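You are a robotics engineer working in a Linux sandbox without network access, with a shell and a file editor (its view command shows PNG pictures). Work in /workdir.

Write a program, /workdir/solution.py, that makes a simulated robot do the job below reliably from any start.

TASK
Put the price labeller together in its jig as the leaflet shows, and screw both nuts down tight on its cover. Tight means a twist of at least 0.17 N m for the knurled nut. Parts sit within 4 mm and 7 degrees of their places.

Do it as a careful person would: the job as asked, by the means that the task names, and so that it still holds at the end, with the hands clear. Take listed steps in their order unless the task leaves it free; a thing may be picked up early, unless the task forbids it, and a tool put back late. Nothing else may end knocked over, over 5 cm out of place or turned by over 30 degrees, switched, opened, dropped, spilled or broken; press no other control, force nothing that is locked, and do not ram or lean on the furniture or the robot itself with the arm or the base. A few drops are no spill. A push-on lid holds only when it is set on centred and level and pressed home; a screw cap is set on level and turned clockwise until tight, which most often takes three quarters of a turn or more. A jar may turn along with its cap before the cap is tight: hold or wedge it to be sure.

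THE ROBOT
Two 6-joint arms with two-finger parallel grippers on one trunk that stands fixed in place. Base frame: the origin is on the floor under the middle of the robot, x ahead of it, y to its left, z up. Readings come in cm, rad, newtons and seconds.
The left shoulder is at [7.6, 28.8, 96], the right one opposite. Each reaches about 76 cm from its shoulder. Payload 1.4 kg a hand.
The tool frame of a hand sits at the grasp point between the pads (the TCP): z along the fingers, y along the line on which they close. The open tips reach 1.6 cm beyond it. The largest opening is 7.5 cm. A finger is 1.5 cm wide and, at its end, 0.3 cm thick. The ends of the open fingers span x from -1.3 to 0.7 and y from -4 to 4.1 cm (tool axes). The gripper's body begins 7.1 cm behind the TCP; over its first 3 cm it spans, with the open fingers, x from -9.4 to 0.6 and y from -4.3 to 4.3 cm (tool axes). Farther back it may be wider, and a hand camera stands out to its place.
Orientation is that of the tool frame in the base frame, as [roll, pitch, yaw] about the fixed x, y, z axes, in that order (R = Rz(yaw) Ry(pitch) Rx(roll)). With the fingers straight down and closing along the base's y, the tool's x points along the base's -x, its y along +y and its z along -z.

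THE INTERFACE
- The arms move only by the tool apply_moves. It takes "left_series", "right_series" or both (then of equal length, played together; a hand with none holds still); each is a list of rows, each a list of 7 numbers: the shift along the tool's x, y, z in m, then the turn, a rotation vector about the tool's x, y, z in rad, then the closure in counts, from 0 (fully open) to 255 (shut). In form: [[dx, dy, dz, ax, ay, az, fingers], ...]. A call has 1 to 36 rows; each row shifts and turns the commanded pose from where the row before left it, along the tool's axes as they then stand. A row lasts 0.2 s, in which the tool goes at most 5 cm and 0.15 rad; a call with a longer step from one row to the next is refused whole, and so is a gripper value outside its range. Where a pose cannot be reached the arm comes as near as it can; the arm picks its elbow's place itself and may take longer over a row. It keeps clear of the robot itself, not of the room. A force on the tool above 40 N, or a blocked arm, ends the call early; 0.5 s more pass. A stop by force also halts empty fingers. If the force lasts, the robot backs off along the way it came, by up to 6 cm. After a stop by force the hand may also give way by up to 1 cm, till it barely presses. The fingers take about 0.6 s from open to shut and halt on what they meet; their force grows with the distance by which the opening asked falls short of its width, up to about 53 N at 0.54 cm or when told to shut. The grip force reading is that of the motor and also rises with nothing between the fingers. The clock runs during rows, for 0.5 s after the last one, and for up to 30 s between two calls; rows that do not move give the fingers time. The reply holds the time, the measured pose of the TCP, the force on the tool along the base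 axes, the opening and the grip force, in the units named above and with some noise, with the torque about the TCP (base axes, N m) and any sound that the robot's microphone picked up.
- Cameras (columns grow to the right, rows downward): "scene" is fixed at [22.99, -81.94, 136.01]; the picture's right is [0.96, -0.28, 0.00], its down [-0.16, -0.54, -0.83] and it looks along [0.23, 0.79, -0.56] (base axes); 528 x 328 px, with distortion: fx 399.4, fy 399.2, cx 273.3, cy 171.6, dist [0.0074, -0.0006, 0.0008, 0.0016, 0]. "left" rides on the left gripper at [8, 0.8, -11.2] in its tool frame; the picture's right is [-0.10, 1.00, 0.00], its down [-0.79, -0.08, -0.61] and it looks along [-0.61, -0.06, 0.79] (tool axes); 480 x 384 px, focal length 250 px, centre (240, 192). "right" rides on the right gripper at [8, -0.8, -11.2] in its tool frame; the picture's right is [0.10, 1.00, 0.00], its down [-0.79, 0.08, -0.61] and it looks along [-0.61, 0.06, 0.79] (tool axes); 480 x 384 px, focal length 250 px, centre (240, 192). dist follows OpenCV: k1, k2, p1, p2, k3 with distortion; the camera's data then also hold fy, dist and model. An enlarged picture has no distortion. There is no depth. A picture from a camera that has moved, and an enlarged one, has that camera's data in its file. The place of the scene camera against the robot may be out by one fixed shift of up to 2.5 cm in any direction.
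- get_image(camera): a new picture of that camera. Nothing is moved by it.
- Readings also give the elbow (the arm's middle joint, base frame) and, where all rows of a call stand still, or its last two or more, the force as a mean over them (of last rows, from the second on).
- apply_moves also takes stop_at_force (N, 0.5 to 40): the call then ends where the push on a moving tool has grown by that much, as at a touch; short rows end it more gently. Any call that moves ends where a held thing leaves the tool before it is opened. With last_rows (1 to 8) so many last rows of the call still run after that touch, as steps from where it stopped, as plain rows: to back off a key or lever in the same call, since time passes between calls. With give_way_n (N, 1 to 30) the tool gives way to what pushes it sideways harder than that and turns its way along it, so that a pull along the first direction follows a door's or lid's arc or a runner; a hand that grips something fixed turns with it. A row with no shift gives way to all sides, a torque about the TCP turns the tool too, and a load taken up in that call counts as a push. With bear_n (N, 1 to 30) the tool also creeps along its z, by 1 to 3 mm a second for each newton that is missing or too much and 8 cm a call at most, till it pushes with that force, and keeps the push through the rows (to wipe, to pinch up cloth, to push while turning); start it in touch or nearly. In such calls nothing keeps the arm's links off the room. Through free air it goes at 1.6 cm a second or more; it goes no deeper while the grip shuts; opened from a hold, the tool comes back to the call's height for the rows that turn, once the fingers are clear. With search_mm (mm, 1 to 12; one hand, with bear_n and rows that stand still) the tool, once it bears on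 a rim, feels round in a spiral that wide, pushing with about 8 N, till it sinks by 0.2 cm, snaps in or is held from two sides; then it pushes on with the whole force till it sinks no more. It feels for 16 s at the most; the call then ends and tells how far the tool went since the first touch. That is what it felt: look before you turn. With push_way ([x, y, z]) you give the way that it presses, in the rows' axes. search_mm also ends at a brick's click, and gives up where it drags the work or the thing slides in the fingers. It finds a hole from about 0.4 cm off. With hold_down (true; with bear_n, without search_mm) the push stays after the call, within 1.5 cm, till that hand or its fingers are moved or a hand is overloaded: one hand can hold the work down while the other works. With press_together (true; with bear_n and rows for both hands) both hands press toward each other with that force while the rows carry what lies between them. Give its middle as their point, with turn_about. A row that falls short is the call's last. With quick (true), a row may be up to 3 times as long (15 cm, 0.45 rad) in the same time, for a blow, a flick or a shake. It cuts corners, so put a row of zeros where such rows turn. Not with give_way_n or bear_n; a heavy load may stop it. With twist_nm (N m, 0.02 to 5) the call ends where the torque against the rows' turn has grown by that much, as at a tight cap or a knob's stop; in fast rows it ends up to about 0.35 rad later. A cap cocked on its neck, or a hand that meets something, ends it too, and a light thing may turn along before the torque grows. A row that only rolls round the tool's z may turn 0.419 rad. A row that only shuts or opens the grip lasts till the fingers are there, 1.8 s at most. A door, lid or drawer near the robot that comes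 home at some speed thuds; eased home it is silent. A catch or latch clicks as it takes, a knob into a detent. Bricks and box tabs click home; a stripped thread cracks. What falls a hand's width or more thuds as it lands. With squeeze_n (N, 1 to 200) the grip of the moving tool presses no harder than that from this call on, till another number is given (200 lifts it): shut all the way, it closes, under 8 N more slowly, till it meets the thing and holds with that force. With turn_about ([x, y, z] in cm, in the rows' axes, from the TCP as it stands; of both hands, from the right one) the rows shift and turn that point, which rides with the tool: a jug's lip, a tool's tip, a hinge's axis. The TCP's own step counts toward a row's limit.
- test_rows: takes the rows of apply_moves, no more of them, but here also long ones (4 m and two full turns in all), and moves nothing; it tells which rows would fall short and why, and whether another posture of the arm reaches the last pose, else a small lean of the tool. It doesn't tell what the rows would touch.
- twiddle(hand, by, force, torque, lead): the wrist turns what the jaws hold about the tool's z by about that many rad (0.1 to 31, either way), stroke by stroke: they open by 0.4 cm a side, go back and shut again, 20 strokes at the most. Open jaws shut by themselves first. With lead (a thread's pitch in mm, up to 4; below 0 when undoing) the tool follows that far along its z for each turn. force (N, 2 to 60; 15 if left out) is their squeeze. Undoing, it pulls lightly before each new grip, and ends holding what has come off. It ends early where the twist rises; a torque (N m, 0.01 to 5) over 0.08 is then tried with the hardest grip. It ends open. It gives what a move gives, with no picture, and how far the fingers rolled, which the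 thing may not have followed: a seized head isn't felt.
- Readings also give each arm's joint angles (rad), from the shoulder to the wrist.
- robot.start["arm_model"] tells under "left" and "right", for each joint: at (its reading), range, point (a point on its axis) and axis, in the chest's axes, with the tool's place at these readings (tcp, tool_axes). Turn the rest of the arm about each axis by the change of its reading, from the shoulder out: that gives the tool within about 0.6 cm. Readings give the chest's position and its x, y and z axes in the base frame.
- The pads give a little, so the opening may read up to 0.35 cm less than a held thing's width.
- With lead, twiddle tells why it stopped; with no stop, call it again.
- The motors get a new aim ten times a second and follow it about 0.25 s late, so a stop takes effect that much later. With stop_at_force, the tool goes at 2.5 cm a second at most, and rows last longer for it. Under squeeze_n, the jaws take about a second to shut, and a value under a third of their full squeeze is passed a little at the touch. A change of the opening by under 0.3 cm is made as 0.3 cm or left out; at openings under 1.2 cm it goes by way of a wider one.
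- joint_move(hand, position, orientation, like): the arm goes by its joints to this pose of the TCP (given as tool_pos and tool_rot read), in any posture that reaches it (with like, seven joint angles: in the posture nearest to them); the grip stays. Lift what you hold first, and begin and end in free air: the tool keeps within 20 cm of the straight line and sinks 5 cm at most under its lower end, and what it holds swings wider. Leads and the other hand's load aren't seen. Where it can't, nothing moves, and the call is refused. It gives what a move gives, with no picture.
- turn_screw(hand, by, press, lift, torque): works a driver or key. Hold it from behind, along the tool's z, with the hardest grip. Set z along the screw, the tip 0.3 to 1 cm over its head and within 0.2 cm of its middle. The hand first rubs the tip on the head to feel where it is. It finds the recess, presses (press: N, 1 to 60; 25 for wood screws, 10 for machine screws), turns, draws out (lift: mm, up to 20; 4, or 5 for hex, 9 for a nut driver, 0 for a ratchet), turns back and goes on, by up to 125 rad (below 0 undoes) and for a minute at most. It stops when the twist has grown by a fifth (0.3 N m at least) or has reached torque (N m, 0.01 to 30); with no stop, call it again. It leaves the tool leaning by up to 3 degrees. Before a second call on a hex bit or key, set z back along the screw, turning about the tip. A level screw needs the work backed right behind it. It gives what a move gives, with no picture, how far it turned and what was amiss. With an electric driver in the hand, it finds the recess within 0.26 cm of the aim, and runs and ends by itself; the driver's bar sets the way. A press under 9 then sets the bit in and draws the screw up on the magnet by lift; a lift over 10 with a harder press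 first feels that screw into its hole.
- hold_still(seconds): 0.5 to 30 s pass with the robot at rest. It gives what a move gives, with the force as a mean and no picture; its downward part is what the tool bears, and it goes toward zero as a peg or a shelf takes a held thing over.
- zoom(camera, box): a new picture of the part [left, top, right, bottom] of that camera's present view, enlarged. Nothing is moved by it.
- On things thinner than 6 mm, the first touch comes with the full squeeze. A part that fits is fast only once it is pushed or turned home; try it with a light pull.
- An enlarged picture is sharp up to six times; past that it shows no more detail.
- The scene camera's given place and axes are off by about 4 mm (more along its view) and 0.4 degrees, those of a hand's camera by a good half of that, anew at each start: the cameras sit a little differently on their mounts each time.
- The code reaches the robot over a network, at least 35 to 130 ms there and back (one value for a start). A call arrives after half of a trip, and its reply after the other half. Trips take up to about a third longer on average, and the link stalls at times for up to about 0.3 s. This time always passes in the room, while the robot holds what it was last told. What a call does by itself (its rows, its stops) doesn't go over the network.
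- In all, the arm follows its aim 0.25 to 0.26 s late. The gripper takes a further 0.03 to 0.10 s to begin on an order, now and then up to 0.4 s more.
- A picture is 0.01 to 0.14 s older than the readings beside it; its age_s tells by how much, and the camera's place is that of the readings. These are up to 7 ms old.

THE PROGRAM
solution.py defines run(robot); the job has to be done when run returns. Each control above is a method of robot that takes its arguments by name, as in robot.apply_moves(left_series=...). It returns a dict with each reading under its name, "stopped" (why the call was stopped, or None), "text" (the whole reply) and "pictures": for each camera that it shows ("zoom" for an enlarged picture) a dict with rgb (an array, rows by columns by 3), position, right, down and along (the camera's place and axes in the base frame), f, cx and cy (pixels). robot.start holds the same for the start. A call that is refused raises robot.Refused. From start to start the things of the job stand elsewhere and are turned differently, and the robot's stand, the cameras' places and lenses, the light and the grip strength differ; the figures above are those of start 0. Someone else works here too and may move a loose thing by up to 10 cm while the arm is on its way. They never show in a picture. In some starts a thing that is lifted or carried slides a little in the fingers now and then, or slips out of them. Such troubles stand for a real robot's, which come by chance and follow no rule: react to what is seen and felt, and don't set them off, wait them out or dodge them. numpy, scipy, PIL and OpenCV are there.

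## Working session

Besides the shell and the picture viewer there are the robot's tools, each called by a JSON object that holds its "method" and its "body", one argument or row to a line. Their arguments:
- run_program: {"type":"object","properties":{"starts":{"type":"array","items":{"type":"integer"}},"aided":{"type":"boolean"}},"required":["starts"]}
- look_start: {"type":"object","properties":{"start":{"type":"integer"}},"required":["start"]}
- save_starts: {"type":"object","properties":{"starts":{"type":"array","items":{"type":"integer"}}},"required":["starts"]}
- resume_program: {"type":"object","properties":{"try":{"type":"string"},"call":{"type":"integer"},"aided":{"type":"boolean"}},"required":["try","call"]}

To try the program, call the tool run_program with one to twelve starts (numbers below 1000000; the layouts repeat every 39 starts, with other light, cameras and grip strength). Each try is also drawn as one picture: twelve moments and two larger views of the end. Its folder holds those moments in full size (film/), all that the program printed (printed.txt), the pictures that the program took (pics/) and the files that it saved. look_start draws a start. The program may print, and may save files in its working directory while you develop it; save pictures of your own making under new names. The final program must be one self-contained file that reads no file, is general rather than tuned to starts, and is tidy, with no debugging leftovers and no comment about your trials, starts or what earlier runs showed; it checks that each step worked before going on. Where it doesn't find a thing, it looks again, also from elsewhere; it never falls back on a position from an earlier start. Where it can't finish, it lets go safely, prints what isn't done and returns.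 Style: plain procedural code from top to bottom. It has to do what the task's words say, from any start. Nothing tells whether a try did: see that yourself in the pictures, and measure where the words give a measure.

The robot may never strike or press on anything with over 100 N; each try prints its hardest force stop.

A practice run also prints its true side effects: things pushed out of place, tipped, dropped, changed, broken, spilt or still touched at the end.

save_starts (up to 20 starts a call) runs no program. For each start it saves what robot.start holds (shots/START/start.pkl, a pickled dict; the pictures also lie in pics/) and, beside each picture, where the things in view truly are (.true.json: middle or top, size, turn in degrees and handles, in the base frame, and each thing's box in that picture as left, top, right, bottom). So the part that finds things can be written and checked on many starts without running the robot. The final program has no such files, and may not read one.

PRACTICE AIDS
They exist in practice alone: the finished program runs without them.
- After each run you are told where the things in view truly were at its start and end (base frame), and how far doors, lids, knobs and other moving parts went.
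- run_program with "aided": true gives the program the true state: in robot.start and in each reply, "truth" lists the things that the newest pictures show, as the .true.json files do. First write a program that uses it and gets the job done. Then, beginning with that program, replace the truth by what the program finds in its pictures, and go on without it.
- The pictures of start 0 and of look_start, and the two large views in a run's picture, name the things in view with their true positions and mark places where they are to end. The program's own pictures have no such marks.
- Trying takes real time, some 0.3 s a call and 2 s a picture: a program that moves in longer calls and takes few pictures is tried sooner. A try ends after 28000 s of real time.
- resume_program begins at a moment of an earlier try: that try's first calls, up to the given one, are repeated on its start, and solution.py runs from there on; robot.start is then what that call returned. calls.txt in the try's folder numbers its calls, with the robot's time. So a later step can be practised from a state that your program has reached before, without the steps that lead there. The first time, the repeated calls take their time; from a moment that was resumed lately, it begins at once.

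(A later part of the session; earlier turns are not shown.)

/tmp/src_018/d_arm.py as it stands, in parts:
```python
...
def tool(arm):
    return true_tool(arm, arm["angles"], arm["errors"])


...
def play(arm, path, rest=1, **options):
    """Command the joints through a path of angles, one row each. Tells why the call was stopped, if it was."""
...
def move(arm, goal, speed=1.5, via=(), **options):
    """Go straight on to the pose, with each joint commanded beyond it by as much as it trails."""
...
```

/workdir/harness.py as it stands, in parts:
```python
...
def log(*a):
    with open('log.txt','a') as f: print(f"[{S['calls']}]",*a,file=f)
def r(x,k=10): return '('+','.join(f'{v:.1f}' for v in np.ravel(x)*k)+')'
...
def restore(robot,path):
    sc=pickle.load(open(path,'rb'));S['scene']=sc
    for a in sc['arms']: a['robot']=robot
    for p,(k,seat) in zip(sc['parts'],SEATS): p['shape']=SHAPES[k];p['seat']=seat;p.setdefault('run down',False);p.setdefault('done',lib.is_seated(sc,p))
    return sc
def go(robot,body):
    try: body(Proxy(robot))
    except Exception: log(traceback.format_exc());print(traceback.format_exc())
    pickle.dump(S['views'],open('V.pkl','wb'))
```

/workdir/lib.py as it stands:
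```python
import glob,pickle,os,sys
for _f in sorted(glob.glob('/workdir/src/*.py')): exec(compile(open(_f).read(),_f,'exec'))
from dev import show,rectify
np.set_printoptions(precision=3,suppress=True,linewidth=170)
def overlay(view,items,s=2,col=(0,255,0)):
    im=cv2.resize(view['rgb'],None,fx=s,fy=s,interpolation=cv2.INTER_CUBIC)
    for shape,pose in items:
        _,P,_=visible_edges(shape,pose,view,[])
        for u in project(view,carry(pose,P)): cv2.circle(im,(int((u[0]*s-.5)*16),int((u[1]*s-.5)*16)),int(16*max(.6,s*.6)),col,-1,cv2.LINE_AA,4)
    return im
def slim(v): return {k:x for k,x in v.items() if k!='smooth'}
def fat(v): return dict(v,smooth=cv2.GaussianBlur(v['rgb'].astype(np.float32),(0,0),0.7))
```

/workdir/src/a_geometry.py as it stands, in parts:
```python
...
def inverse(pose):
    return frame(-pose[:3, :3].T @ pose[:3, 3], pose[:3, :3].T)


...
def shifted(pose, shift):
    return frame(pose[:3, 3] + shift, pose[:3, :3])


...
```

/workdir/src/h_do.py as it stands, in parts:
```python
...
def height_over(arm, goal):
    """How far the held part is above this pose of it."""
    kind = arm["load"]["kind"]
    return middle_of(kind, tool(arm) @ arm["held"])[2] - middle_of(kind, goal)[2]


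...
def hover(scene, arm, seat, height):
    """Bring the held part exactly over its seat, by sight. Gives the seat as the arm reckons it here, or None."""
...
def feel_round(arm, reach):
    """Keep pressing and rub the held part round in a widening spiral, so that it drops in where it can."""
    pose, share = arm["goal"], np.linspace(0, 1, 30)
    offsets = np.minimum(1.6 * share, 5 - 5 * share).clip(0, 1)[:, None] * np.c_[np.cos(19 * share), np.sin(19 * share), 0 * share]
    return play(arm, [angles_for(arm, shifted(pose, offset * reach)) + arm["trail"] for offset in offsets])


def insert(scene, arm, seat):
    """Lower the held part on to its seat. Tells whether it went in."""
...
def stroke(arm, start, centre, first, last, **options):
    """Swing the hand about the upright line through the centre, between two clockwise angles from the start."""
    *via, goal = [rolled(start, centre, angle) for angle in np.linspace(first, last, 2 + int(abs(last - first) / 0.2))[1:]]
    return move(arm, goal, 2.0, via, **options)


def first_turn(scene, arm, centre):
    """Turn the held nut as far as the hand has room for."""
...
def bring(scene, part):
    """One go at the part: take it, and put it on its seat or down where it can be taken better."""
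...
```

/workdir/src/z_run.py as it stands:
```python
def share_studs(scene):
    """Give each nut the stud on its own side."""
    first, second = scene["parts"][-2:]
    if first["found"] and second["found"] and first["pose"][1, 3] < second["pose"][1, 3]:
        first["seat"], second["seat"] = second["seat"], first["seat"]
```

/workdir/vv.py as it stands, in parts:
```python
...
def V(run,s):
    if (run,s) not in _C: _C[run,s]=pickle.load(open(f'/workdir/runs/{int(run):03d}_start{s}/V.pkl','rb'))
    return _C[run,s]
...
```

```bash
cd /workdir && seg(){ awk -v a="$2" -v b="$3" '$0~a{f=1} f{print} $0~b{exit}' runs/$1/log.txt | grep -v -E "SNAP" | cut -c1-150; }; seg 020_start2 "DONE head" "DONE roller"; python - <<'E'
from vv import *
last=None
for e in V(20,2):
    for x in e['truth'] or []:
        if 'roller' in x['name'] and (x['centre'],x['tilt'])!=last: last=(x['centre'],x['tilt']);print(e['call'],last)
E
seg 020_start0 "DONE roll " "DONE cover" | sed -n 8,26p
```

```text
[200] DONE head (0.3,0.4,0.3) t=322
[200] PLAN roller left cost 0.8 pitch 28 open 2.7 seat q (-0.0,1.2,0.8,0.6,-0.0,-0.1) (-0.6,1.0,1.2,0.4,0.2,0.2)
[203]     approach (-0.7,0.3,-0.3) rot (-1.6,4.1,-1.7)
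[204]    sight roller 0.98 (-2.6,1.8,-0.7) deg(0.4,-0.1,0.0)
[205]     approach (-3.0,1.2,-4.9) rot (0.1,9.8,2.2)
[206]     approach (0.9,0.8,2.3) rot (0.1,-6.2,3.6)
[207]     approach (-1.0,0.7,-1.6) rot (-0.5,0.8,1.7)
[208]     approach (1.6,0.0,2.6) rot (-2.0,-7.9,0.7)
[209]     approach (-0.4,0.1,0.1) rot (-0.1,2.8,2.7)
[211]     move z9.3 (-0.2,0.4,1.3) F (-1.5,-0.3,-0.2) w1.40
[211]   pick roller True w 1.40/1.50
[212]    sight roller 0.97 (-1.3,-0.3,-2.6) deg(0.1,0.1,-0.0)
[214]     approach (-1.1,1.8,-1.1) rot (-0.0,1.8,1.0)
[215]    sight roller 0.96 (0.3,0.1,-0.4) deg(-0.1,0.3,0.1)
[216]    jig 0.88 n931 (0.9,0.0,-0.2) mrad(-0.2,1.3,-2.5)
[216]    off (-2.3,2.2,30.4)
[217]     approach (-0.0,0.7,-0.8) rot (0.8,-0.9,4.9)
[218]    sight roller 0.95 (-0.0,-0.0,-0.0) deg(-0.0,-0.0,0.0)
[219]    jig 0.86 n904 (1.1,0.2,-0.3) mrad(-0.7,1.9,-0.3)
[219]    off (-0.2,0.6,25.3)
[220]     approach (1.0,-1.0,3.2) rot (-1.0,-6.0,-2.8)
[221]     move z5.0 (-1.0,-0.6,0.7) F (1.8,-1.5,1.2) w1.40
[222]     move z3.3 (0.2,-0.0,1.8) F (-1.7,0.3,1.7) w1.40
[222]   insert True
[224]     move z9.3 (0.4,-0.1,-0.5) F (-2.0,0.7,-0.5) w2.12
[228]    jig 0.92 n1043 (0.8,-0.9,-0.2) mrad(2.6,1.0,-5.3)
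[231]    jig 0.88 n906 (0.7,1.1,-0.0) mrad(-0.1,1.8,-3.0)
[231]   identify ink roller 0.98 (-2.5,9.3,2.6) y-4 T1
[231] DONE roller (0.5,0.1,-0.6) t=370
6 ([65.7, 28.5, 75.8], 0)
212 ([65.7, 28.6, 82.5], 0)
215 ([53.2, 0.5, 79.8], 0)
218 ([53.4, 0.4, 79.3], 0)
227 ([53.5, 0.4, 76.7], 0)
256 ([53.4, 0.3, 76.7], 0)
305 ([53.4, 0.4, 76.7], 0)
343 ([53.4, 0.3, 76.7], 0)
375 ([53.5, 0.3, 76.7], 0)
427 ([53.1, 0.5, 76.7], 1)
435 ([52.9, -0.9, 76.7], 0)
593 ([52.8, -1.0, 76.7], 0)
768 ([52.8, -1.1, 76.7], 0)
[422] PLAN cover right cost 1.7 pitch 28 open 6.2 seat q (-0.3,1.0,1.1,1.0,0.5,1.6) (0.5,1.1,0.9,0.8,-0.3,-0.7)
[425]     approach (-2.2,2.6,-0.6) rot (-3.2,1.3,2.1)
[426]    sight cover 0.92 (0.2,-1.3,0.5) deg(-0.2,-0.1,-0.2)
[427]     approach (-0.9,1.3,-0.4) rot (6.2,3.6,2.6)
[428]     approach (-0.3,1.4,-0.4) rot (2.5,0.8,4.8)
[429]     approach (0.8,1.7,0.1) rot (-0.3,-2.1,4.9)
[430]     approach (-1.3,-0.2,-1.3) rot (2.0,3.5,-0.7)
[431]     approach (2.0,-0.4,2.6) rot (-2.0,-4.4,-2.6)
[431]   pick cover False w 6.24/5.00
[432]     move z9.3 (-0.4,0.5,1.0) F (-0.8,0.4,-0.9) w6.24
[437]   identify cover 0.89 (1.5,-31.0,2.0) y91 T1
[437] PLAN cover right cost 1.7 pitch 28 open 6.2 seat q (-0.3,1.0,1.1,1.0,0.5,1.6) (0.5,1.1,0.9,0.8,-0.3,-0.7)
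[440]     approach (-2.7,4.9,-0.4) rot (-0.2,5.1,8.9)
[441]    sight cover 0.91 (-1.0,2.3,0.3) deg(-0.2,0.0,0.0)
[442]     approach (1.5,1.2,0.5) rot (0.6,-1.1,4.1)
[443]     approach (-1.4,0.3,-0.9) rot (1.8,4.7,-1.5)
[444]     approach (0.6,-0.6,1.4) rot (0.1,-2.9,-2.9)
[445]     approach (-1.0,0.8,-1.8) rot (1.2,2.1,-1.0)
[446]     approach (0.2,-0.1,-0.2) rot (0.2,-2.9,1.1)
```

```bash
cd /workdir && awk -F'[][]' '$2>=396 && $2<=446' runs/020_start2/log.txt | cut -c1-150; python - <<'E'
from vv import *
for e in V(20,2):
    if 395<e['call']<470 or e['call']>585 and e['call']<640:
        print(e['call'],[(x['name'][-6:],x['centre'],x['yaw'],x['tilt']) for x in e['truth'] or [] if any(k in x['name'] for k in('roller','wheel','labeller cover','labeller case'))])
E
```

```text
[396]     approach (-0.7,0.8,-0.0) rot (1.0,1.2,5.6)
[397]     move z7.4 (-1.1,0.6,0.0) F (-0.9,-0.3,-0.3) w4.83
[398]     move z5.7 (-0.5,0.1,4.5) F (1.5,1.0,2.0) w4.83
[398]   insert True
[400]     move z9.3 (1.0,0.7,1.7) F (0.0,0.5,-1.3) w5.52
[404]    jig 0.84 n225 (0.4,-0.3,0.0) mrad(-0.5,0.2,1.3)
[407]    jig 0.87 n308 (-0.1,1.0,-0.2) mrad(0.3,0.8,2.4)
[407]   identify cover 0.75 (0.2,0.2,4.4) y0 T0
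[407] DONE cover (0.1,0.7,0.7) t=699
[407] SNAP 7
[407] PLAN nut right cost 1.3 pitch 42 open 3.6 seat q (0.3,0.5,2.5,-0.5,-0.1,-0.1) (0.5,1.0,1.1,0.3,0.0,0.0)
[410]     approach (-3.7,-0.3,-1.0) rot (-4.5,4.2,2.4)
[411]    sight nut 0.99 (0.4,1.1,0.6) deg(0.0,0.3,-0.0)
[412]     approach (-0.5,0.7,0.2) rot (1.1,-3.5,-1.9)
[413]     approach (-0.1,0.3,-0.3) rot (-1.1,0.9,0.7)
[415]     move z9.3 (-0.3,0.5,1.8) F (3.3,0.8,-0.6) w2.23
[415]   pick nut True w 2.23/2.36
[416]    sight nut 0.99 (-0.3,0.0,-0.2) deg(0.0,-0.1,-0.0)
[418]     approach (-4.4,-0.3,-3.1) rot (-5.7,3.1,-1.3)
[419]    sight nut 1.00 (-0.1,0.0,0.2) deg(0.0,-0.1,-0.0)
[420]    jig 0.73 n145 (-1.5,2.7,-0.2) mrad(-1.2,2.2,-0.2)
[420]    off (-2.7,-3.0,9.1)
[421]     approach (-0.8,1.1,-0.2) rot (3.4,3.3,3.3)
[422]    sight nut 1.00 (-0.1,0.0,0.1) deg(0.0,-0.0,-0.0)
[423]    jig 0.72 n129 (-1.2,2.7,0.2) mrad(-1.6,1.5,0.5)
[423]    off (-1.1,1.3,6.3)
[424]     approach (-0.2,-0.0,0.2) rot (-0.1,2.2,2.1)
[425]     move z6.4 (-0.2,0.1,3.8) F (5.0,2.7,2.3) w2.23
[426]     feel (1.1,-2.1,3.6)
[427]    sight nut 1.00 (-0.1,-0.0,0.1) deg(-0.2,0.2,0.1)
[428]    jig 0.68 n122 (0.3,1.0,0.4) mrad(0.3,1.7,-0.3)
[428]    off (-0.3,-0.4,-1.1)
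[429]     stroke 0.00>0.70 tq 0.07 (-0.0,-2.3,1.9) w2.23 
[429]   start_nut True
[431]     move z9.3 (-0.5,-0.6,2.3) F (-2.7,-3.5,-0.9) w2.92
[436]    jig 0.74 n188 (0.5,-2.0,-0.6) mrad(-1.9,1.7,0.9)
[439]    jig 0.69 n596 (0.8,0.3,-0.1) mrad(2.5,-1.2,-1.5)
[439]   identify nut 0.96 (3.7,10.7,5.5) y103 T1
[439] DONE nut (0.3,1.4,-0.7) t=756
[439] SNAP 8
[439] STROKES ('left', 'pitch 50 span 2.0') [([63.8, -31.8, 75.4], 24.0, 0), ([59.7, 1.6, 79.6], 98.0, 0)]
[442]     approach (-0.3,0.8,-1.0) rot (1.5,1.2,6.9)
[443]    sight nut 1.00 (-0.9,-1.0,-0.6) deg(-0.0,0.0,0.0)
[444]     approach (0.5,0.7,0.7) rot (-2.1,1.0,-2.2)
[445]     approach (-0.8,0.3,-2.1) rot (-1.5,4.0,-1.7)
[446]     approach (-0.4,0.3,-0.7) rot (1.6,4.4,-0.6)
403 [(' wheel', [53.4, -3.7, 76.7], 132.0, 0), ('roller', [53.5, 0.3, 76.7], -136.0, 0), (' cover', [56.2, -8.9, 78.4], -90.0, 0), ('r case', [56.2, -8.9, 77.3], -90.0, 0)]
404 [(' wheel', [53.4, -3.7, 76.7], 132.0, 0), ('roller', [53.5, 0.3, 76.7], -136.0, 0), (' cover', [56.2, -8.9, 78.4], -90.0, 0), ('r case', [56.2, -8.9, 77.3], -90.0, 0)]
406 [(' wheel', [53.4, -3.7, 76.7], 132.0, 0), ('roller', [53.5, 0.3, 76.7], -136.0, 0), (' cover', [56.2, -8.9, 78.4], -90.0, 0), ('r case', [56.2, -8.9, 77.3], -90.0, 0)]
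407 [(' wheel', [53.4, -3.7, 76.7], 132.0, 0), ('roller', [53.5, 0.3, 76.7], -136.0, 0), (' cover', [56.2, -8.9, 78.4], -90.0, 0), ('r case', [56.2, -8.9, 77.3], -90.0, 0)]
411 [(' wheel', [53.4, -3.7, 76.7], 132.0, 0), ('roller', [53.5, 0.3, 76.7], -136.0, 0), (' cover', [56.2, -8.9, 78.4], -90.0, 0), ('r case', [56.2, -8.9, 77.3], -90.0, 0)]
416 [(' wheel', [53.4, -3.7, 76.7], 132.0, 0), ('roller', [53.5, 0.3, 76.7], -136.0, 0), (' cover', [56.2, -8.9, 78.4], -90.0, 0), ('r case', [56.2, -8.9, 77.3], -90.0, 0)]
419 [(' wheel', [53.4, -3.7, 76.7], 132.0, 0), ('roller', [53.5, 0.3, 76.7], -136.0, 0), (' cover', [56.2, -8.9, 78.4], -90.0, 0), ('r case', [56.2, -8.9, 77.3], -90.0, 0)]
420 [(' wheel', [53.4, -3.7, 76.7], 132.0, 0), ('roller', [53.5, 0.3, 76.7], -136.0, 0), (' cover', [56.2, -8.9, 78.4], -90.0, 0), ('r case', [56.2, -8.9, 77.3], -90.0, 0)]
422 [(' wheel', [53.4, -3.7, 76.7], 132.0, 0), ('roller', [53.5, 0.3, 76.7], -136.0, 0), (' cover', [56.2, -8.9, 78.4], -90.0, 0), ('r case', [56.2, -8.9, 77.3], -90.0, 0)]
423 [(' wheel', [53.4, -3.7, 76.7], 132.0, 0), ('roller', [53.5, 0.3, 76.7], -136.0, 0), (' cover', [56.2, -8.9, 78.4], -90.0, 0), ('r case', [56.2, -8.9, 77.3], -90.0, 0)]
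427 [(' wheel', [53.4, -3.6, 76.7], 133.0, 0), ('roller', [53.1, 0.5, 76.7], -110.0, 1), (' cover', [56.2, -8.8, 78.4], -90.0, 0), ('r case', [56.2, -8.9, 77.3], -90.0, 0)]
428 [(' wheel', [53.4, -3.6, 76.7], 133.0, 0), ('roller', [53.1, 0.5, 76.7], -109.0, 1), (' cover', [56.2, -8.8, 78.4], -90.0, 0), ('r case', [56.2, -8.9, 77.3], -90.0, 0)]
435 [(' wheel', [53.4, -3.6, 76.7], 133.0, 0), ('roller', [52.9, -0.9, 76.7], -159.0, 0), (' cover', [56.2, -9.0, 78.4], -90.0, 0), ('r case', [56.2, -8.9, 77.3], -90.0, 0)]
436 [(' wheel', [53.4, -3.6, 76.7], 133.0, 0), ('roller', [52.9, -0.9, 76.7], -159.0, 0), (' cover', [56.2, -9.0, 78.4], -90.0, 0), ('r case', [56.2, -8.9, 77.3], -90.0, 0)]
438 [(' wheel', [53.4, -3.6, 76.7], 133.0, 0), ('roller', [52.9, -0.9, 76.7], -159.0, 0), (' cover', [56.2, -9.0, 78.4], -90.0, 0), ('r case', [56.2, -8.9, 77.3], -90.0, 0)]
439 [(' wheel', [53.4, -3.6, 76.7], 133.0, 0), ('roller', [52.9, -0.9, 76.7], -159.0, 0), (' cover', [56.2, -9.0, 78.4], -90.0, 0), ('r case', [56.2, -8.9, 77.3], -90.0, 0)]
443 [(' wheel', [53.4, -3.6, 76.7], 133.0, 0), ('roller', [52.9, -0.9, 76.7], -159.0, 0), (' cover', [56.2, -9.0, 78.4], -90.0, 0), ('r case', [56.2, -8.9, 77.3], -90.0, 0)]
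593 [(' wheel', [53.3, -3.6, 76.7], 133.0, 0), ('roller', [52.8, -1.0, 76.7], -159.0, 0), (' cover', [56.1, -9.0, 78.4], -89.0, 0), ('r case', [56.2, -8.9, 77.3], -90.0, 0)]
594 [(' wheel', [53.3, -3.6, 76.7], 133.0, 0), ('roller', [52.8, -1.0, 76.7], -159.0, 0), (' cover', [56.1, -9.0, 78.4], -89.0, 0), ('r case', [56.2, -8.9, 77.3], -90.0, 0)]
596 [(' wheel', [53.3, -3.6, 76.7], 133.0, 0), ('roller', [52.8, -1.0, 76.7], -159.0, 0), (' cover', [56.1, -9.0, 78.4], -89.0, 0), ('r case', [56.2, -8.9, 77.3], -90.0, 0)]
597 [(' wheel', [53.3, -3.6, 76.7], 133.0, 0), ('roller', [52.8, -1.0, 76.7], -159.0, 0), (' cover', [56.1, -9.0, 78.4], -89.0, 0), ('r case', [56.2, -8.9, 77.3], -90.0, 0)]
602 [(' wheel', [53.3, -3.6, 76.7], 133.0, 0), ('roller', [52.8, -1.0, 76.7], -159.0, 0), (' cover', [56.1, -9.0, 78.4], -89.0, 0), ('r case', [56.2, -8.9, 77.3], -90.0, 0)]
608 [(' wheel', [53.3, -3.6, 76.7], 133.0, 0), ('roller', [52.8, -1.0, 76.7], -159.0, 0), (' cover', [56.1, -9.0, 78.4], -89.0, 0), ('r case', [56.2, -8.9, 77.3], -90.0, 0)]
611 [(' wheel', [53.3, -3.6, 76.7], 133.0, 0), ('roller', [52.8, -1.0, 76.7], -159.0, 0), (' cover', [56.1, -9.0, 78.4], -89.0, 0), ('r case', [56.2, -8.9, 77.3], -90.0, 0)]
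612 [(' wheel', [53.3, -3.6, 76.7], 133.0, 0), ('roller', [52.8, -1.0, 76.7], -159.0, 0), (' cover', [56.1, -9.0, 78.4], -89.0, 0), ('r case', [56.2, -8.9, 77.3], -90.0, 0)]
614 [(' wheel', [53.3, -3.6, 76.7], 133.0, 0), ('roller', [52.8, -1.0, 76.7], -159.0, 0), (' cover', [56.1, -9.0, 78.4], -89.0, 0), ('r case', [56.2, -8.9, 77.3], -90.0, 0)]
615 [(' wheel', [53.3, -3.6, 76.7], 133.0, 0), ('roller', [52.8, -1.0, 76.7], -159.0, 0), (' cover', [56.1, -9.0, 78.4], -89.0, 0), ('r case', [56.2, -8.9, 77.3], -90.0, 0)]
619 [(' wheel', [53.3, -3.6, 76.7], 133.0, 0), ('roller', [52.8, -1.0, 76.7], -159.0, 0), (' cover', [56.1, -9.0, 78.4], -89.0, 0), ('r case', [56.2, -8.9, 77.3], -90.0, 0)]
620 [(' wheel', [53.3, -3.6, 76.7], 133.0, 0), ('roller', [52.8, -1.0, 76.7], -159.0, 0), (' cover', [56.1, -9.0, 78.4], -89.0, 0), ('r case', [56.2, -8.9, 77.3], -90.0, 0)]
626 [(' wheel', [53.3, -3.6, 76.7], 133.0, 0), ('roller', [52.8, -1.0, 76.7], -159.0, 0), (' cover', [56.1, -9.0, 78.4], -90.0, 0), ('r case', [56.2, -8.9, 77.3], -90.0, 0)]
627 [(' wheel', [53.3, -3.6, 76.7], 133.0, 0), ('roller', [52.8, -1.0, 76.7], -159.0, 0), (' cover', [56.1, -9.0, 78.4], -90.0, 0), ('r case', [56.2, -8.9, 77.3], -90.0, 0)]
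629 [(' wheel', [53.3, -3.6, 76.7], 133.0, 0), ('roller', [52.8, -1.0, 76.7], -159.0, 0), (' cover', [56.1, -9.0, 78.4], -90.0, 0), ('r case', [56.2, -8.9, 77.3], -90.0, 0)]
630 [(' wheel', [53.3, -3.6, 76.7], 133.0, 0), ('roller', [52.8, -1.0, 76.7], -159.0, 0), (' cover', [56.1, -9.0, 78.4], -90.0, 0), ('r case', [56.2, -8.9, 77.3], -90.0, 0)]
634 [(' wheel', [53.3, -3.6, 76.7], 133.0, 0), ('roller', [52.8, -1.0, 76.7], -159.0, 0), (' cover', [56.1, -9.0, 78.4], -90.0, 0), ('r case', [56.2, -8.9, 77.3], -90.0, 0)]
```

```bash
cd /workdir && ls runs/020_start2 runs/020_start2/film; cat runs/020_start2/printed.txt | head; sed -n '405,440p' runs/020_start2/calls.txt | cut -c1-140
```

```text
runs/020_start2:
V.pkl
calls.txt
film
film.png
log.txt
pics
printed.txt
scene_0.pkl
scene_1.pkl
scene_2.pkl
scene_3.pkl
scene_4.pkl
scene_5.pkl
scene_6.pkl
scene_7.pkl
scene_8.pkl
scene_9.pkl
solution.py

runs/020_start2/film:
00_0s.png
01_54s.png
02_93s.png
03_154s.png
04_253s.png
05_364s.png
06_574s.png
07_756s.png
08_941s.png
09_1167s.png
10_1367s.png
11_1601s.png
405 699.2 s apply_moves
406 699.3 s zoom
407 699.3 s zoom
408 703.3 s apply_moves
409 705.7 s apply_moves
410 708.3 s apply_moves
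411 708.3 s zoom
412 710.1 s apply_moves
413 711.9 s apply_moves
414 714.2 s apply_moves
415 717.0 s apply_moves
416 717.0 s zoom
417 720.6 s apply_moves
418 722.4 s apply_moves
419 722.4 s zoom
420 722.5 s zoom
421 724.3 s apply_moves
422 724.4 s zoom
423 724.5 s zoom
424 726.2 s apply_moves
425 728.2 s apply_moves
426 735.0 s apply_moves
427 735.1 s zoom
428 735.1 s zoom
429 737.8 s apply_moves
430 740.0 s apply_moves
431 741.7 s apply_moves
432 746.3 s apply_moves
433 747.9 s apply_moves
434 752.2 s apply_moves
435 752.3 s zoom
436 752.3 s zoom
437 756.0 s apply_moves
438 756.0 s zoom
439 756.1 s zoom
440 758.8 s apply_moves
```

```bash
cd /workdir && python - <<'E'
from vv import *
import re
for run,s in ((20,1),(20,2),(20,4),(20,7),(20,8),(19,3)):
    L=open(f'runs/{run:03d}_start{s}/log.txt').read()
    c0=int((re.findall(r'\[(\d+)\] DONE cover',L) or [0])[0]);print('start',s,'feel at',re.findall(r'\[(\d+)\]     feel',L),'screw',re.findall(r'\[(\d+)\]   SCREW',L))
    last={}
    for e in V(run,s):
        if e['call']<c0-4: continue
        out=[]
        for x in e['truth'] or []:
            n=x['name']
            if any(k in n for k in('roller','wheel','label roll','labeller case','spring')):
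                st=(x['centre'],x['yaw'] if 'case' in n else round(x['yaw']/4)*4)
                if last.get(n)!=st: out.append(f"{n.split()[-1]} {x['centre'][:2]} {x['yaw']:.0f}");last[n]=st
        if out: print('  ',e['call'],'; '.join(out))
E
```

```text
start 1 feel at ['220', '313', '406', '598'] screw ['564', '753']
   380 roll [52.6, 2.6] 73; wheel [48.4, 6.3] -80; roller [48.5, 10.2] 71; spring [52.5, -4.5] -90; case [51.2, 1.0] -90
   407 roll [52.6, 2.8] 73; wheel [48.4, 6.4] -80; roller [48.4, 10.4] 70; spring [52.6, -4.5] -90; case [51.2, 1.1] -90
   569 roller [48.3, 10.3] 71; spring [52.6, -4.4] -90
   599 roll [52.7, 2.8] 72; wheel [48.5, 6.4] -81; roller [48.5, 10.4] 71
   758 roll [52.7, 2.7] 72; wheel [48.4, 6.3] -81; roller [48.4, 10.3] 71; spring [52.6, -4.5] -90; case [51.2, 1.0] -90
start 2 feel at ['191', '251', '337', '426', '618'] screw ['588', '763']
   403 roll [57.7, -7.4] -142; wheel [53.4, -3.7] 132; roller [53.5, 0.3] -136; spring [57.6, -14.4] -90; case [56.2, -8.9] -90
   427 roll [57.6, -7.2] -142; wheel [53.4, -3.6] 133; roller [53.1, 0.5] -110; spring [57.5, -14.4] -90
   428 roller [53.1, 0.5] -109
   435 roller [52.9, -0.9] -159
   593 roll [57.5, -7.2] -142; wheel [53.3, -3.6] 133; roller [52.8, -1.0] -159; spring [57.6, -14.4] -90
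   626 spring [57.5, -14.4] -90
   768 roll [57.5, -7.3] -142; wheel [53.3, -3.8] 133; roller [52.8, -1.1] -159; spring [57.5, -14.5] -90; case [56.2, -9.0] -90
start 4 feel at ['310', '369', '411', '581'] screw ['552', '739']
   387 roll [42.6, 2.7] 56; wheel [38.4, 6.2] -162; roller [38.4, 10.2] -51; spring [42.6, -4.5] 90; case [41.2, 1.0] -90
   412 roll [42.6, 2.8] 55; wheel [38.3, 6.3] -162; roller [38.3, 10.4] -52; spring [42.6, -4.4] 90; case [41.2, 1.1] -90
   419 roll [42.6, 2.7] 54; wheel [38.4, 6.3] -163; roller [38.5, 10.3] -53; spring [42.6, -4.5] 90; case [41.2, 1.0] -90
   557 roll [42.5, 2.7] 54; wheel [38.4, 6.4] -163; roller [38.4, 10.4] -53; spring [42.5, -4.4] 90; case [41.2, 1.1] -90
   582 roll [42.6, 2.7] 54
   589 roll [42.6, 2.8] 54
   744 roll [42.6, 2.7] 55; wheel [38.4, 6.3] -162; roller [38.3, 10.3] -51
start 7 feel at ['458', '546', '758'] screw ['726', '903']
   523 roll [57.7, 2.6] -79; wheel [53.4, 6.3] 165; roller [53.4, 10.3] 131; spring [57.5, -4.6] 90; case [56.2, 1.0] -90
   547 roll [57.6, 2.8] -81; wheel [53.5, 6.4] 165; roller [53.5, 10.3] 131; spring [57.6, -4.4] 90; case [56.2, 1.1] -90
   731 roll [57.6, 2.7] -81; wheel [53.4, 6.3] 165; roller [53.3, 10.3] 132; spring [57.6, -4.5] 90; case [56.2, 1.0] -90
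   759 roller [53.4, 10.3] 132; spring [57.6, -4.4] 90
   766 roll [57.5, 2.7] -81; spring [57.5, -4.5] 90
   908 wheel [53.3, 6.3] 164; roller [53.3, 10.3] 131
start 8 feel at ['312', '399', '589'] screw ['560', '714']
   374 roll [47.7, -7.3] -24; wheel [43.4, -3.6] -153; roller [43.5, 0.3] 98; spring [47.6, -14.4] 90; case [46.2, -8.9] -90
   400 wheel [43.5, -3.7] -157; roller [43.4, 0.4] 107
   407 wheel [43.4, -3.7] -157; roller [43.4, 0.3] 107; spring [47.5, -14.4] 90
   565 roll [47.6, -7.3] -23; wheel [43.4, -3.8] -157; roller [43.3, 0.2] 107; spring [47.6, -14.5] 90; case [46.2, -9.0] -90
   590 roll [47.6, -7.4] -25; wheel [43.4, -3.8] -158; roller [43.4, 0.3] 107
   597 roller [43.4, 0.3] 106
   719 roll [47.5, -7.4] -25; wheel [43.4, -3.7] -158
start 3 feel at ['21', '33', '174'] screw []
   4 case [51.2, -4.0] -90
   34 case [51.2, -3.9] -90
   120 case [51.2, -4.0] -90
   168 roll [52.6, -2.4] 43
   176 roll [52.7, -2.4] 40
   260 case [51.2, -3.9] -90
```

```bash
cd /workdir && cp solution.py dev_full.py && cat > solution.py <<'E'
import sys; sys.path.insert(0,'/workdir')
from harness import *
def tr(arm,tag):
    arm['robot'].get_image(camera=arm['name'])
    log('TRUTH',tag,[(x['name'].split()[-1],x['centre'],x['yaw'],x['tilt']) for x in S['truth'] or [] if any(k in x['name'] for k in('roller','wheel','labeller case'))],r(arm['force'],1),r(tool(arm)[:3,3]-arm['goal'][:3,3]))
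def body(robot):
    sc=restore(robot,'/workdir/runs/020_start2/scene_7.pkl')
    sc['parts'][6]['done']=True
    lib.share_studs(sc)
    def test(scene,arm,seat):
        goal=lib.hover(scene,arm,seat,.7);aimed=goal@inverse(arm['held']);tr(arm,'hover')
        lib.move(arm,shifted(aimed,-.45*UP),.5);tr(arm,'press')
        for k in range(3): play(arm,[],rest=10);tr(arm,'wait')
        for reach in (.2,.3,.4,.6,.6,.6,.6,.8,.8):
            lib.feel_round(arm,reach);tr(arm,f'spiral {reach}')
        lib.first_turn(scene,arm,goal[:3,3]);tr(arm,'turn')
        for reach in (.6,.6,.8):
            lib.feel_round(arm,reach);tr(arm,f'spiral {reach}')
        return True
    lib.start_nut=test
    lib.bring(sc,sc['parts'][7])
def run(robot): go(robot,body)
E
```

```text
(no output)
```

{"method": "resume_program", "body": {
  "try": "020_start2",
  "call": 407,
  "aided": true
}}

```text
start 2: the program ran to its end; ended at 823 s after 57 calls; force stops 0; side effects: none; picture: runs/021_start2/film.png
truly, at the start (base frame, cm): label roll middle [56.4, 26.5, 75.9], turned -105.0 degrees; feed wheel middle [72.3, 20.9, 75.0], turned 132.0 degrees; ink roller middle [65.7, 28.5, 75.8], turned -102.0 degrees; print head middle [49.4, 18.2, 75.9], turned -1.0 degrees; return spring middle [45.2, -2.3, 74.6], turned 135.0 degrees; squeeze lever middle [39.7, 20.4, 75.8], turned 97.0 degrees; labeller cover middle [48.1, -34.8, 76.1], turned 166.0 degrees; knurled nut middle [63.8, -31.8, 75.4], turned 24.0 degrees; knurled nut middle [42.5, -21.6, 74.6], turned 114.0 degrees; labeller jig middle [56.0, -9.0, 75.2], turned -90.0 degrees; labeller case middle [56.2, -8.9, 77.3], turned -90.0 degrees; bleach ticket middle [58.6, 52.2, 77.1], turned -90.0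 degrees; labeller parts board middle [50.3, 21.5, 75.2], turned -94.0 degrees; cover board middle [51.3, -38.2, 74.8], turned -86.0 degrees; bathroom cleaner ticket middle [58.6, 61.8, 77.1], turned -90.0 degrees; toilet cleaner ticket middle [63.4, 52.2, 77.1], turned -90.0 degrees
truly, at the end (base frame, cm): ink roller middle [53.4, 0.3, 76.7], turned -134.0 degrees; print head middle [57.4, -1.3, 76.8], turned -90.0 degrees; return spring middle [57.5, -14.6, 77.3], turned -90.0 degrees; squeeze lever middle [52.4, -13.8, 76.7], turned -89.0 degrees; labeller cover middle [56.1, -8.9, 78.4], turned -90.0 degrees; knurled nut middle [63.8, -31.8, 75.4], turned 24.0 degrees; knurled nut middle [59.6, 1.6, 79.6], turned 97.0 degrees; labeller case middle [56.2, -9.0, 77.3], turned -90.0 degrees; labeller jig middle [56.0, -9.0, 75.2], turned -90.0 degrees; labeller parts board middle [50.3, 21.5, 75.2], turned -94.0 degrees; labeller leaflet middle [84.2, -10.0, 87.3], turned -97.0 degrees; bleach ticket middle [58.6, 52.2, 77.1], turned -90.0 degrees; cover board middle [51.3, -38.2, 74.8], turned -86.0 degrees; bathroom cleaner ticket middle [58.6, 61.8, 77.1], turned -90.0 degrees; toilet cleaner ticket middle [63.4, 52.2, 77.1], turned -90.0 degrees
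truly, parts that move: yellow display tray left inner wall turns from 90 (shut) to 0 (open) degrees: 0 at the start, 0 to 0 on the way, 0 at the end; yellow display tray left wall top turns from 90 (shut) to 0 (open) degrees: 0 at the start, 0 to 0 on the way, 0 at the end; yellow display tray left front ear turns from 90 (shut) to 0 (open) degrees: 0 at the start, 0 to 0 on the way, 0 at the end; yellow display tray left outer wall turns from 90 (shut) to 0 (open) degrees: 0 at the start, 0 to 0 on the way, 0 at the end
```

```bash
cd /workdir && grep -E "TRUTH|STOP" runs/021_start2/log.txt | cut -c1-210
```

```text
[21] TRUTH hover [('wheel', [53.4, -3.7, 76.7], 132.0, 0), ('roller', [53.5, 0.3, 76.7], -136.0, 0), ('case', [56.2, -8.9, 77.3], -90.0, 0)] (-0.4,-0.8,0.5) (0.4,1.0,3.5)
[23] TRUTH press [('wheel', [53.4, -3.6, 76.7], 132.0, 0), ('roller', [53.4, 0.4, 76.7], -134.0, 0), ('case', [56.2, -8.9, 77.3], -90.0, 0)] (-0.5,-0.3,3.0) (-0.3,-0.2,3.4)
[25] TRUTH wait [('wheel', [53.4, -3.6, 76.7], 132.0, 0), ('roller', [53.4, 0.4, 76.7], -134.0, 0), ('case', [56.2, -8.9, 77.3], -90.0, 0)] (-0.3,0.0,1.2) (-0.3,-0.2,3.4)
[27] TRUTH wait [('wheel', [53.4, -3.6, 76.7], 132.0, 0), ('roller', [53.4, 0.4, 76.7], -134.0, 0), ('case', [56.2, -8.9, 77.3], -90.0, 0)] (0.5,-0.1,1.2) (-0.2,-0.2,3.4)
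[29] TRUTH wait [('wheel', [53.4, -3.6, 76.7], 132.0, 0), ('roller', [53.4, 0.4, 76.7], -134.0, 0), ('case', [56.2, -8.9, 77.3], -90.0, 0)] (-0.4,-0.4,2.5) (-0.2,-0.1,3.4)
[31] TRUTH spiral 0.2 [('wheel', [53.5, -3.6, 76.7], 132.0, 0), ('roller', [53.5, 0.4, 76.7], -134.0, 0), ('case', [56.2, -8.9, 77.3], -90.0, 0)] (-2.6,-0.9,0.0) (0.8,-1.1,3.5)
[33] TRUTH spiral 0.3 [('wheel', [53.5, -3.6, 76.7], 132.0, 0), ('roller', [53.5, 0.4, 76.7], -134.0, 0), ('case', [56.3, -8.9, 77.3], -90.0, 0)] (-2.6,-1.9,-0.1) (0.9,-1.1,3.4)
[35] TRUTH spiral 0.4 [('wheel', [53.5, -3.6, 76.7], 132.0, 0), ('roller', [53.5, 0.4, 76.7], -134.0, 0), ('case', [56.2, -8.9, 77.3], -90.0, 0)] (-3.7,-1.5,-0.1) (0.9,-1.0,3.3)
[37] TRUTH spiral 0.6 [('wheel', [53.4, -3.6, 76.7], 132.0, 0), ('roller', [53.5, 0.4, 76.7], -134.0, 0), ('case', [56.2, -8.9, 77.3], -90.0, 0)] (-2.8,-1.4,0.0) (0.8,-1.0,3.4)
[39] TRUTH spiral 0.6 [('wheel', [53.4, -3.6, 76.7], 132.0, 0), ('roller', [53.4, 0.4, 76.7], -134.0, 0), ('case', [56.2, -8.9, 77.3], -90.0, 0)] (-2.4,-1.5,-0.1) (0.7,-1.1,3.4)
[41] TRUTH spiral 0.6 [('wheel', [53.4, -3.6, 76.7], 132.0, 0), ('roller', [53.4, 0.4, 76.7], -134.0, 0), ('case', [56.2, -8.9, 77.3], -90.0, 0)] (-1.6,-0.7,-0.5) (0.6,-1.1,3.3)
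[43] TRUTH spiral 0.6 [('wheel', [53.4, -3.6, 76.7], 132.0, 0), ('roller', [53.4, 0.4, 76.7], -134.0, 0), ('case', [56.2, -8.9, 77.3], -90.0, 0)] (-2.7,-0.1,-0.2) (0.7,-1.1,3.2)
[45] TRUTH spiral 0.8 [('wheel', [53.4, -3.7, 76.7], 132.0, 0), ('roller', [53.4, 0.3, 76.7], -134.0, 0), ('case', [56.2, -9.0, 77.3], -90.0, 0)] (-1.7,-1.0,0.6) (0.0,-1.7,3.1)
[47] TRUTH spiral 0.8 [('wheel', [53.4, -3.7, 76.7], 132.0, 0), ('roller', [53.4, 0.3, 76.7], -134.0, 0), ('case', [56.2, -9.0, 77.3], -90.0, 0)] (-1.9,-1.1,0.6) (0.4,-1.6,3.1)
[49] TRUTH turn [('wheel', [53.4, -3.7, 76.7], 132.0, 0), ('roller', [53.4, 0.3, 76.7], -134.0, 0), ('case', [56.2, -9.0, 77.3], -90.0, 0)] (-3.0,-2.4,0.3) (-0.6,-0.8,1.0)
[51] TRUTH spiral 0.6 [('wheel', [53.4, -3.7, 76.7], 132.0, 0), ('roller', [53.4, 0.3, 76.7], -134.0, 0), ('case', [56.2, -9.0, 77.3], -90.0, 0)] (1.1,0.7,-0.2) (-0.2,-1.3,1.1)
[53] TRUTH spiral 0.6 [('wheel', [53.4, -3.6, 76.7], 132.0, 0), ('roller', [53.4, 0.4, 76.7], -134.0, 0), ('case', [56.2, -8.9, 77.3], -90.0, 0)] (-2.2,-3.1,-0.8) (0.3,-1.5,0.9)
[55] TRUTH spiral 0.8 [('wheel', [53.4, -3.7, 76.7], 132.0, 0), ('roller', [53.4, 0.3, 76.7], -134.0, 0), ('case', [56.2, -9.0, 77.3], -90.0, 0)] (-2.3,-2.0,-1.1) (0.1,-1.8,0.8)
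```

```bash
cd /workdir && cat > solution.py <<'E'
import sys; sys.path.insert(0,'/workdir')
from harness import *
def tr(arm,tag,goal):
    arm['robot'].get_image(camera=arm['name'])
    log('TRUTH',tag,' '.join(f"{x['name'].split()[-1][:2]}{x['centre']}{x['yaw']:.0f}/{x['tilt']}" for x in S['truth'] or [] if any(k in x['name'] for k in('roller','wheel','labeller case'))),'F',r(arm['force'],1),'off',r((tool(arm)@arm['held']-goal)[:3,3]))
def body(robot):
    sc=restore(robot,'/workdir/runs/020_start2/scene_7.pkl')
    sc['parts'][6]['done']=True
    lib.share_studs(sc)
    def test(scene,arm,seat):
        for k in range(18):
            goal=lib.hover(scene,arm,seat,.7)
            if goal is None: break
            d=(.0,.15,.22)[k%3];a=k*2.4
            aimed=shifted(goal@inverse(arm['held']),d*np.array([np.cos(a),np.sin(a),0]))
            lib.move(arm,shifted(aimed,-.45*UP),.5);tr(arm,f'press {d}',goal)
            lib.feel_round(arm,.6);tr(arm,'  spiral',goal)
            lib.move(arm,shifted(aimed,.5*UP),.5);tr(arm,'  pull',goal)
            if lib.height_over(arm,goal)<.15:
                st=shifted(aimed,.2*UP);lib.stroke(arm,st,goal[:3,3],0,-.4);tr(arm,'  back',goal)
                lib.move(arm,shifted(arm['goal'],.5*UP),.5);tr(arm,'  pull2',goal)
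                if lib.height_over(arm,goal)<.2: break
            lib.move(arm,shifted(aimed,1.3*UP))
        return True
    lib.start_nut=test
    lib.bring(sc,sc['parts'][7])
def run(robot): go(robot,body)
E
```

```text
(no output)
```

{"method": "resume_program", "body": {
  "try": "020_start2",
  "call": 407,
  "aided": true
}}

```text
start 2: the program ran to its end; ended at 742 s after 29 calls; force stops 0; side effects: none; picture: runs/022_start2/film.png
truly, at the start (base frame, cm): label roll middle [56.4, 26.5, 75.9], turned -105.0 degrees; feed wheel middle [72.3, 20.9, 75.0], turned 132.0 degrees; ink roller middle [65.7, 28.5, 75.8], turned -102.0 degrees; print head middle [49.4, 18.2, 75.9], turned -1.0 degrees; return spring middle [45.2, -2.3, 74.6], turned 135.0 degrees; squeeze lever middle [39.7, 20.4, 75.8], turned 97.0 degrees; labeller cover middle [48.1, -34.8, 76.1], turned 166.0 degrees; knurled nut middle [63.8, -31.8, 75.4], turned 24.0 degrees; knurled nut middle [42.5, -21.6, 74.6], turned 114.0 degrees; labeller jig middle [56.0, -9.0, 75.2], turned -90.0 degrees; labeller case middle [56.2, -8.9, 77.3], turned -90.0 degrees; bleach ticket middle [58.6, 52.2, 77.1], turned -90.0 degrees; labeller parts board middle [50.3, 21.5, 75.2], turned -94.0 degrees; cover board middle [51.3, -38.2, 74.8], turned -86.0 degrees; bathroom cleaner ticket middle [58.6, 61.8, 77.1], turned -90.0 degrees; toilet cleaner ticket middle [63.4, 52.2, 77.1], turned -90.0 degrees
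truly, at the end (base frame, cm): squeeze lever middle [52.7, -13.9, 76.7], turned -86.0 degrees; labeller cover middle [56.8, -9.1, 79.0], turned -86.0 degrees; knurled nut middle [63.8, -31.8, 75.4], turned 24.0 degrees; knurled nut middle [59.5, 1.6, 79.6], turned 142.0 degrees; labeller case middle [56.2, -9.0, 77.3], turned -90.0 degrees; labeller jig middle [56.0, -9.0, 75.2], turned -90.0 degrees; labeller parts board middle [50.3, 21.5, 75.2], turned -94.0 degrees; labeller leaflet middle [84.2, -10.0, 87.3], turned -97.0 degrees; bleach ticket middle [58.6, 52.2, 77.1], turned -90.0 degrees; cover board middle [51.3, -38.2, 74.8], turned -86.0 degrees; bathroom cleaner ticket middle [58.6, 61.8, 77.1], turned -90.0 degrees; toilet cleaner ticket middle [63.4, 52.2, 77.1], turned -90.0 degrees
```

```bash
cd /workdir; grep -E "TRUTH|STOP" runs/022_start2/log.txt | cut -c1-190 | sed 's/TRUTH//; s/, /,/g; s/76.7//g'
```

```text
[19]  press 0.0 ca[56.2,-9.0,77.3]-90/0 F (0.5,-0.5,2.3) off (2.2,1.5,1.1)
[21]    spiral ca[56.2,-9.0,77.3]-90/0 F (-1.3,-1.0,0.3) off (0.9,-1.1,-1.4)
[23]    pull ca[56.1,-9.0,77.4]-90/1 F (0.4,0.2,-2.5) off (-0.1,-0.6,0.6)
[25]    back ca[56.2,-9.0,77.3]-90/0 F (-3.4,-0.9,-0.5) off (-0.6,-3.4,-1.1)
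[27]    pull2 ca[56.2,-9.0,77.3]-90/0 F (2.3,1.5,-2.1) off (-0.4,-3.2,-0.1)
```

```bash
cd /workdir && grep -v approach runs/022_start2/log.txt | cut -c1-140 | head -16; python - <<'E'
from vv import *
for run in (21,22):
  for e in V(run,2)[:4]: print(run,e['call'],[(x['name'][-6:],x['centre'],x['yaw'],x['tilt']) for x in e['truth'] or [] if any(k in x['name'] for k in('roller','wheel','labeller cover','lever','spring','head'))])
E
python vv.py -s 0.72 -n 22:2:4,9,13,16 21:2:4,9,13,16
```

```text
[0] PLAN nut right cost 1.3 pitch 42 open 3.6 seat q (0.3,0.5,2.5,-0.5,-0.1,-0.1) (0.5,1.0,1.1,0.3,0.0,0.0)
[4]    sight nut 0.99 (0.3,1.0,0.6) deg(0.1,0.4,-0.0)
[8]     move z9.3 (-0.8,-0.0,0.6) F (-0.2,0.8,-2.8) w2.23
[8]   pick nut True w 2.23/2.36
[9]    sight nut 1.00 (-1.1,0.0,-0.5) deg(-0.1,-0.1,0.1)
[12]    sight nut 1.00 (-0.2,0.1,0.3) deg(-0.0,-0.1,0.0)
[13]    jig 0.74 n149 (-1.1,2.6,0.1) mrad(-1.1,1.6,-0.0)
[13]    off (-1.9,-2.1,10.3)
[15]    sight nut 1.00 (-0.1,0.0,0.2) deg(-0.0,-0.0,0.0)
[16]    jig 0.71 n133 (-1.2,2.6,0.1) mrad(-1.2,1.9,0.6)
[16]    off (-1.4,-0.1,5.2)
[18]     move z6.4 (2.0,1.4,5.6) F (0.5,-0.5,2.3) w2.23
[19] TRUTH press 0.0 ca[56.2, -9.0, 77.3]-90/0 F (0.5,-0.5,2.3) off (2.2,1.5,1.1)
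[20]     feel (0.8,-1.1,3.1)
[21] TRUTH   spiral ca[56.2, -9.0, 77.3]-90/0 F (-1.3,-1.0,0.3) off (0.9,-1.1,-1.4)
[22]     move z7.3 (-0.0,-0.5,-4.3) F (0.4,0.2,-2.5) w2.23
21 4 [(' wheel', [53.4, -3.7, 76.7], 132.0, 0), ('roller', [53.5, 0.3, 76.7], -136.0, 0), ('t head', [57.4, -1.3, 76.8], -89.0, 0), ('spring', [57.6, -14.4, 77.3], -90.0, 15), (' lever', [52.4, -13.7, 76.7], -90.0, 0), (' cover', [56.2, -8.9, 78.4], -90.0, 0)]
21 9 [(' wheel', [53.4, -3.7, 76.7], 132.0, 0), ('roller', [53.5, 0.3, 76.7], -136.0, 0), ('t head', [57.4, -1.3, 76.8], -89.0, 0), ('spring', [57.6, -14.4, 77.3], -90.0, 15), (' lever', [52.4, -13.7, 76.7], -90.0, 0), (' cover', [56.2, -8.9, 78.4], -90.0, 0)]
21 12 [(' wheel', [53.4, -3.7, 76.7], 132.0, 0), ('roller', [53.5, 0.3, 76.7], -136.0, 0), ('t head', [57.4, -1.3, 76.8], -89.0, 0), ('spring', [57.6, -14.4, 77.3], -90.0, 15), (' lever', [52.4, -13.7, 76.7], -90.0, 0), (' cover', [56.2, -8.9, 78.4], -90.0, 0)]
21 13 [(' wheel', [53.4, -3.7, 76.7], 132.0, 0), ('roller', [53.5, 0.3, 76.7], -136.0, 0), ('t head', [57.4, -1.3, 76.8], -89.0, 0), ('spring', [57.6, -14.4, 77.3], -90.0, 15), (' lever', [52.4, -13.7, 76.7], -90.0, 0), (' cover', [56.2, -8.9, 78.4], -90.0, 0)]
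22 4 [(' lever', [52.4, -13.7, 76.7], -90.0, 0), (' cover', [56.2, -8.9, 78.4], -90.0, 0)]
22 9 [(' lever', [52.4, -13.7, 76.7], -90.0, 0), (' cover', [56.2, -8.9, 78.4], -90.0, 0)]
22 12 [(' lever', [52.4, -13.7, 76.7], -90.0, 0), (' cover', [56.2, -8.9, 78.4], -90.0, 0)]
22 13 [(' lever', [52.4, -13.7, 76.7], -90.0, 0), (' cover', [56.2, -8.9, 78.4], -90.0, 0)]
```

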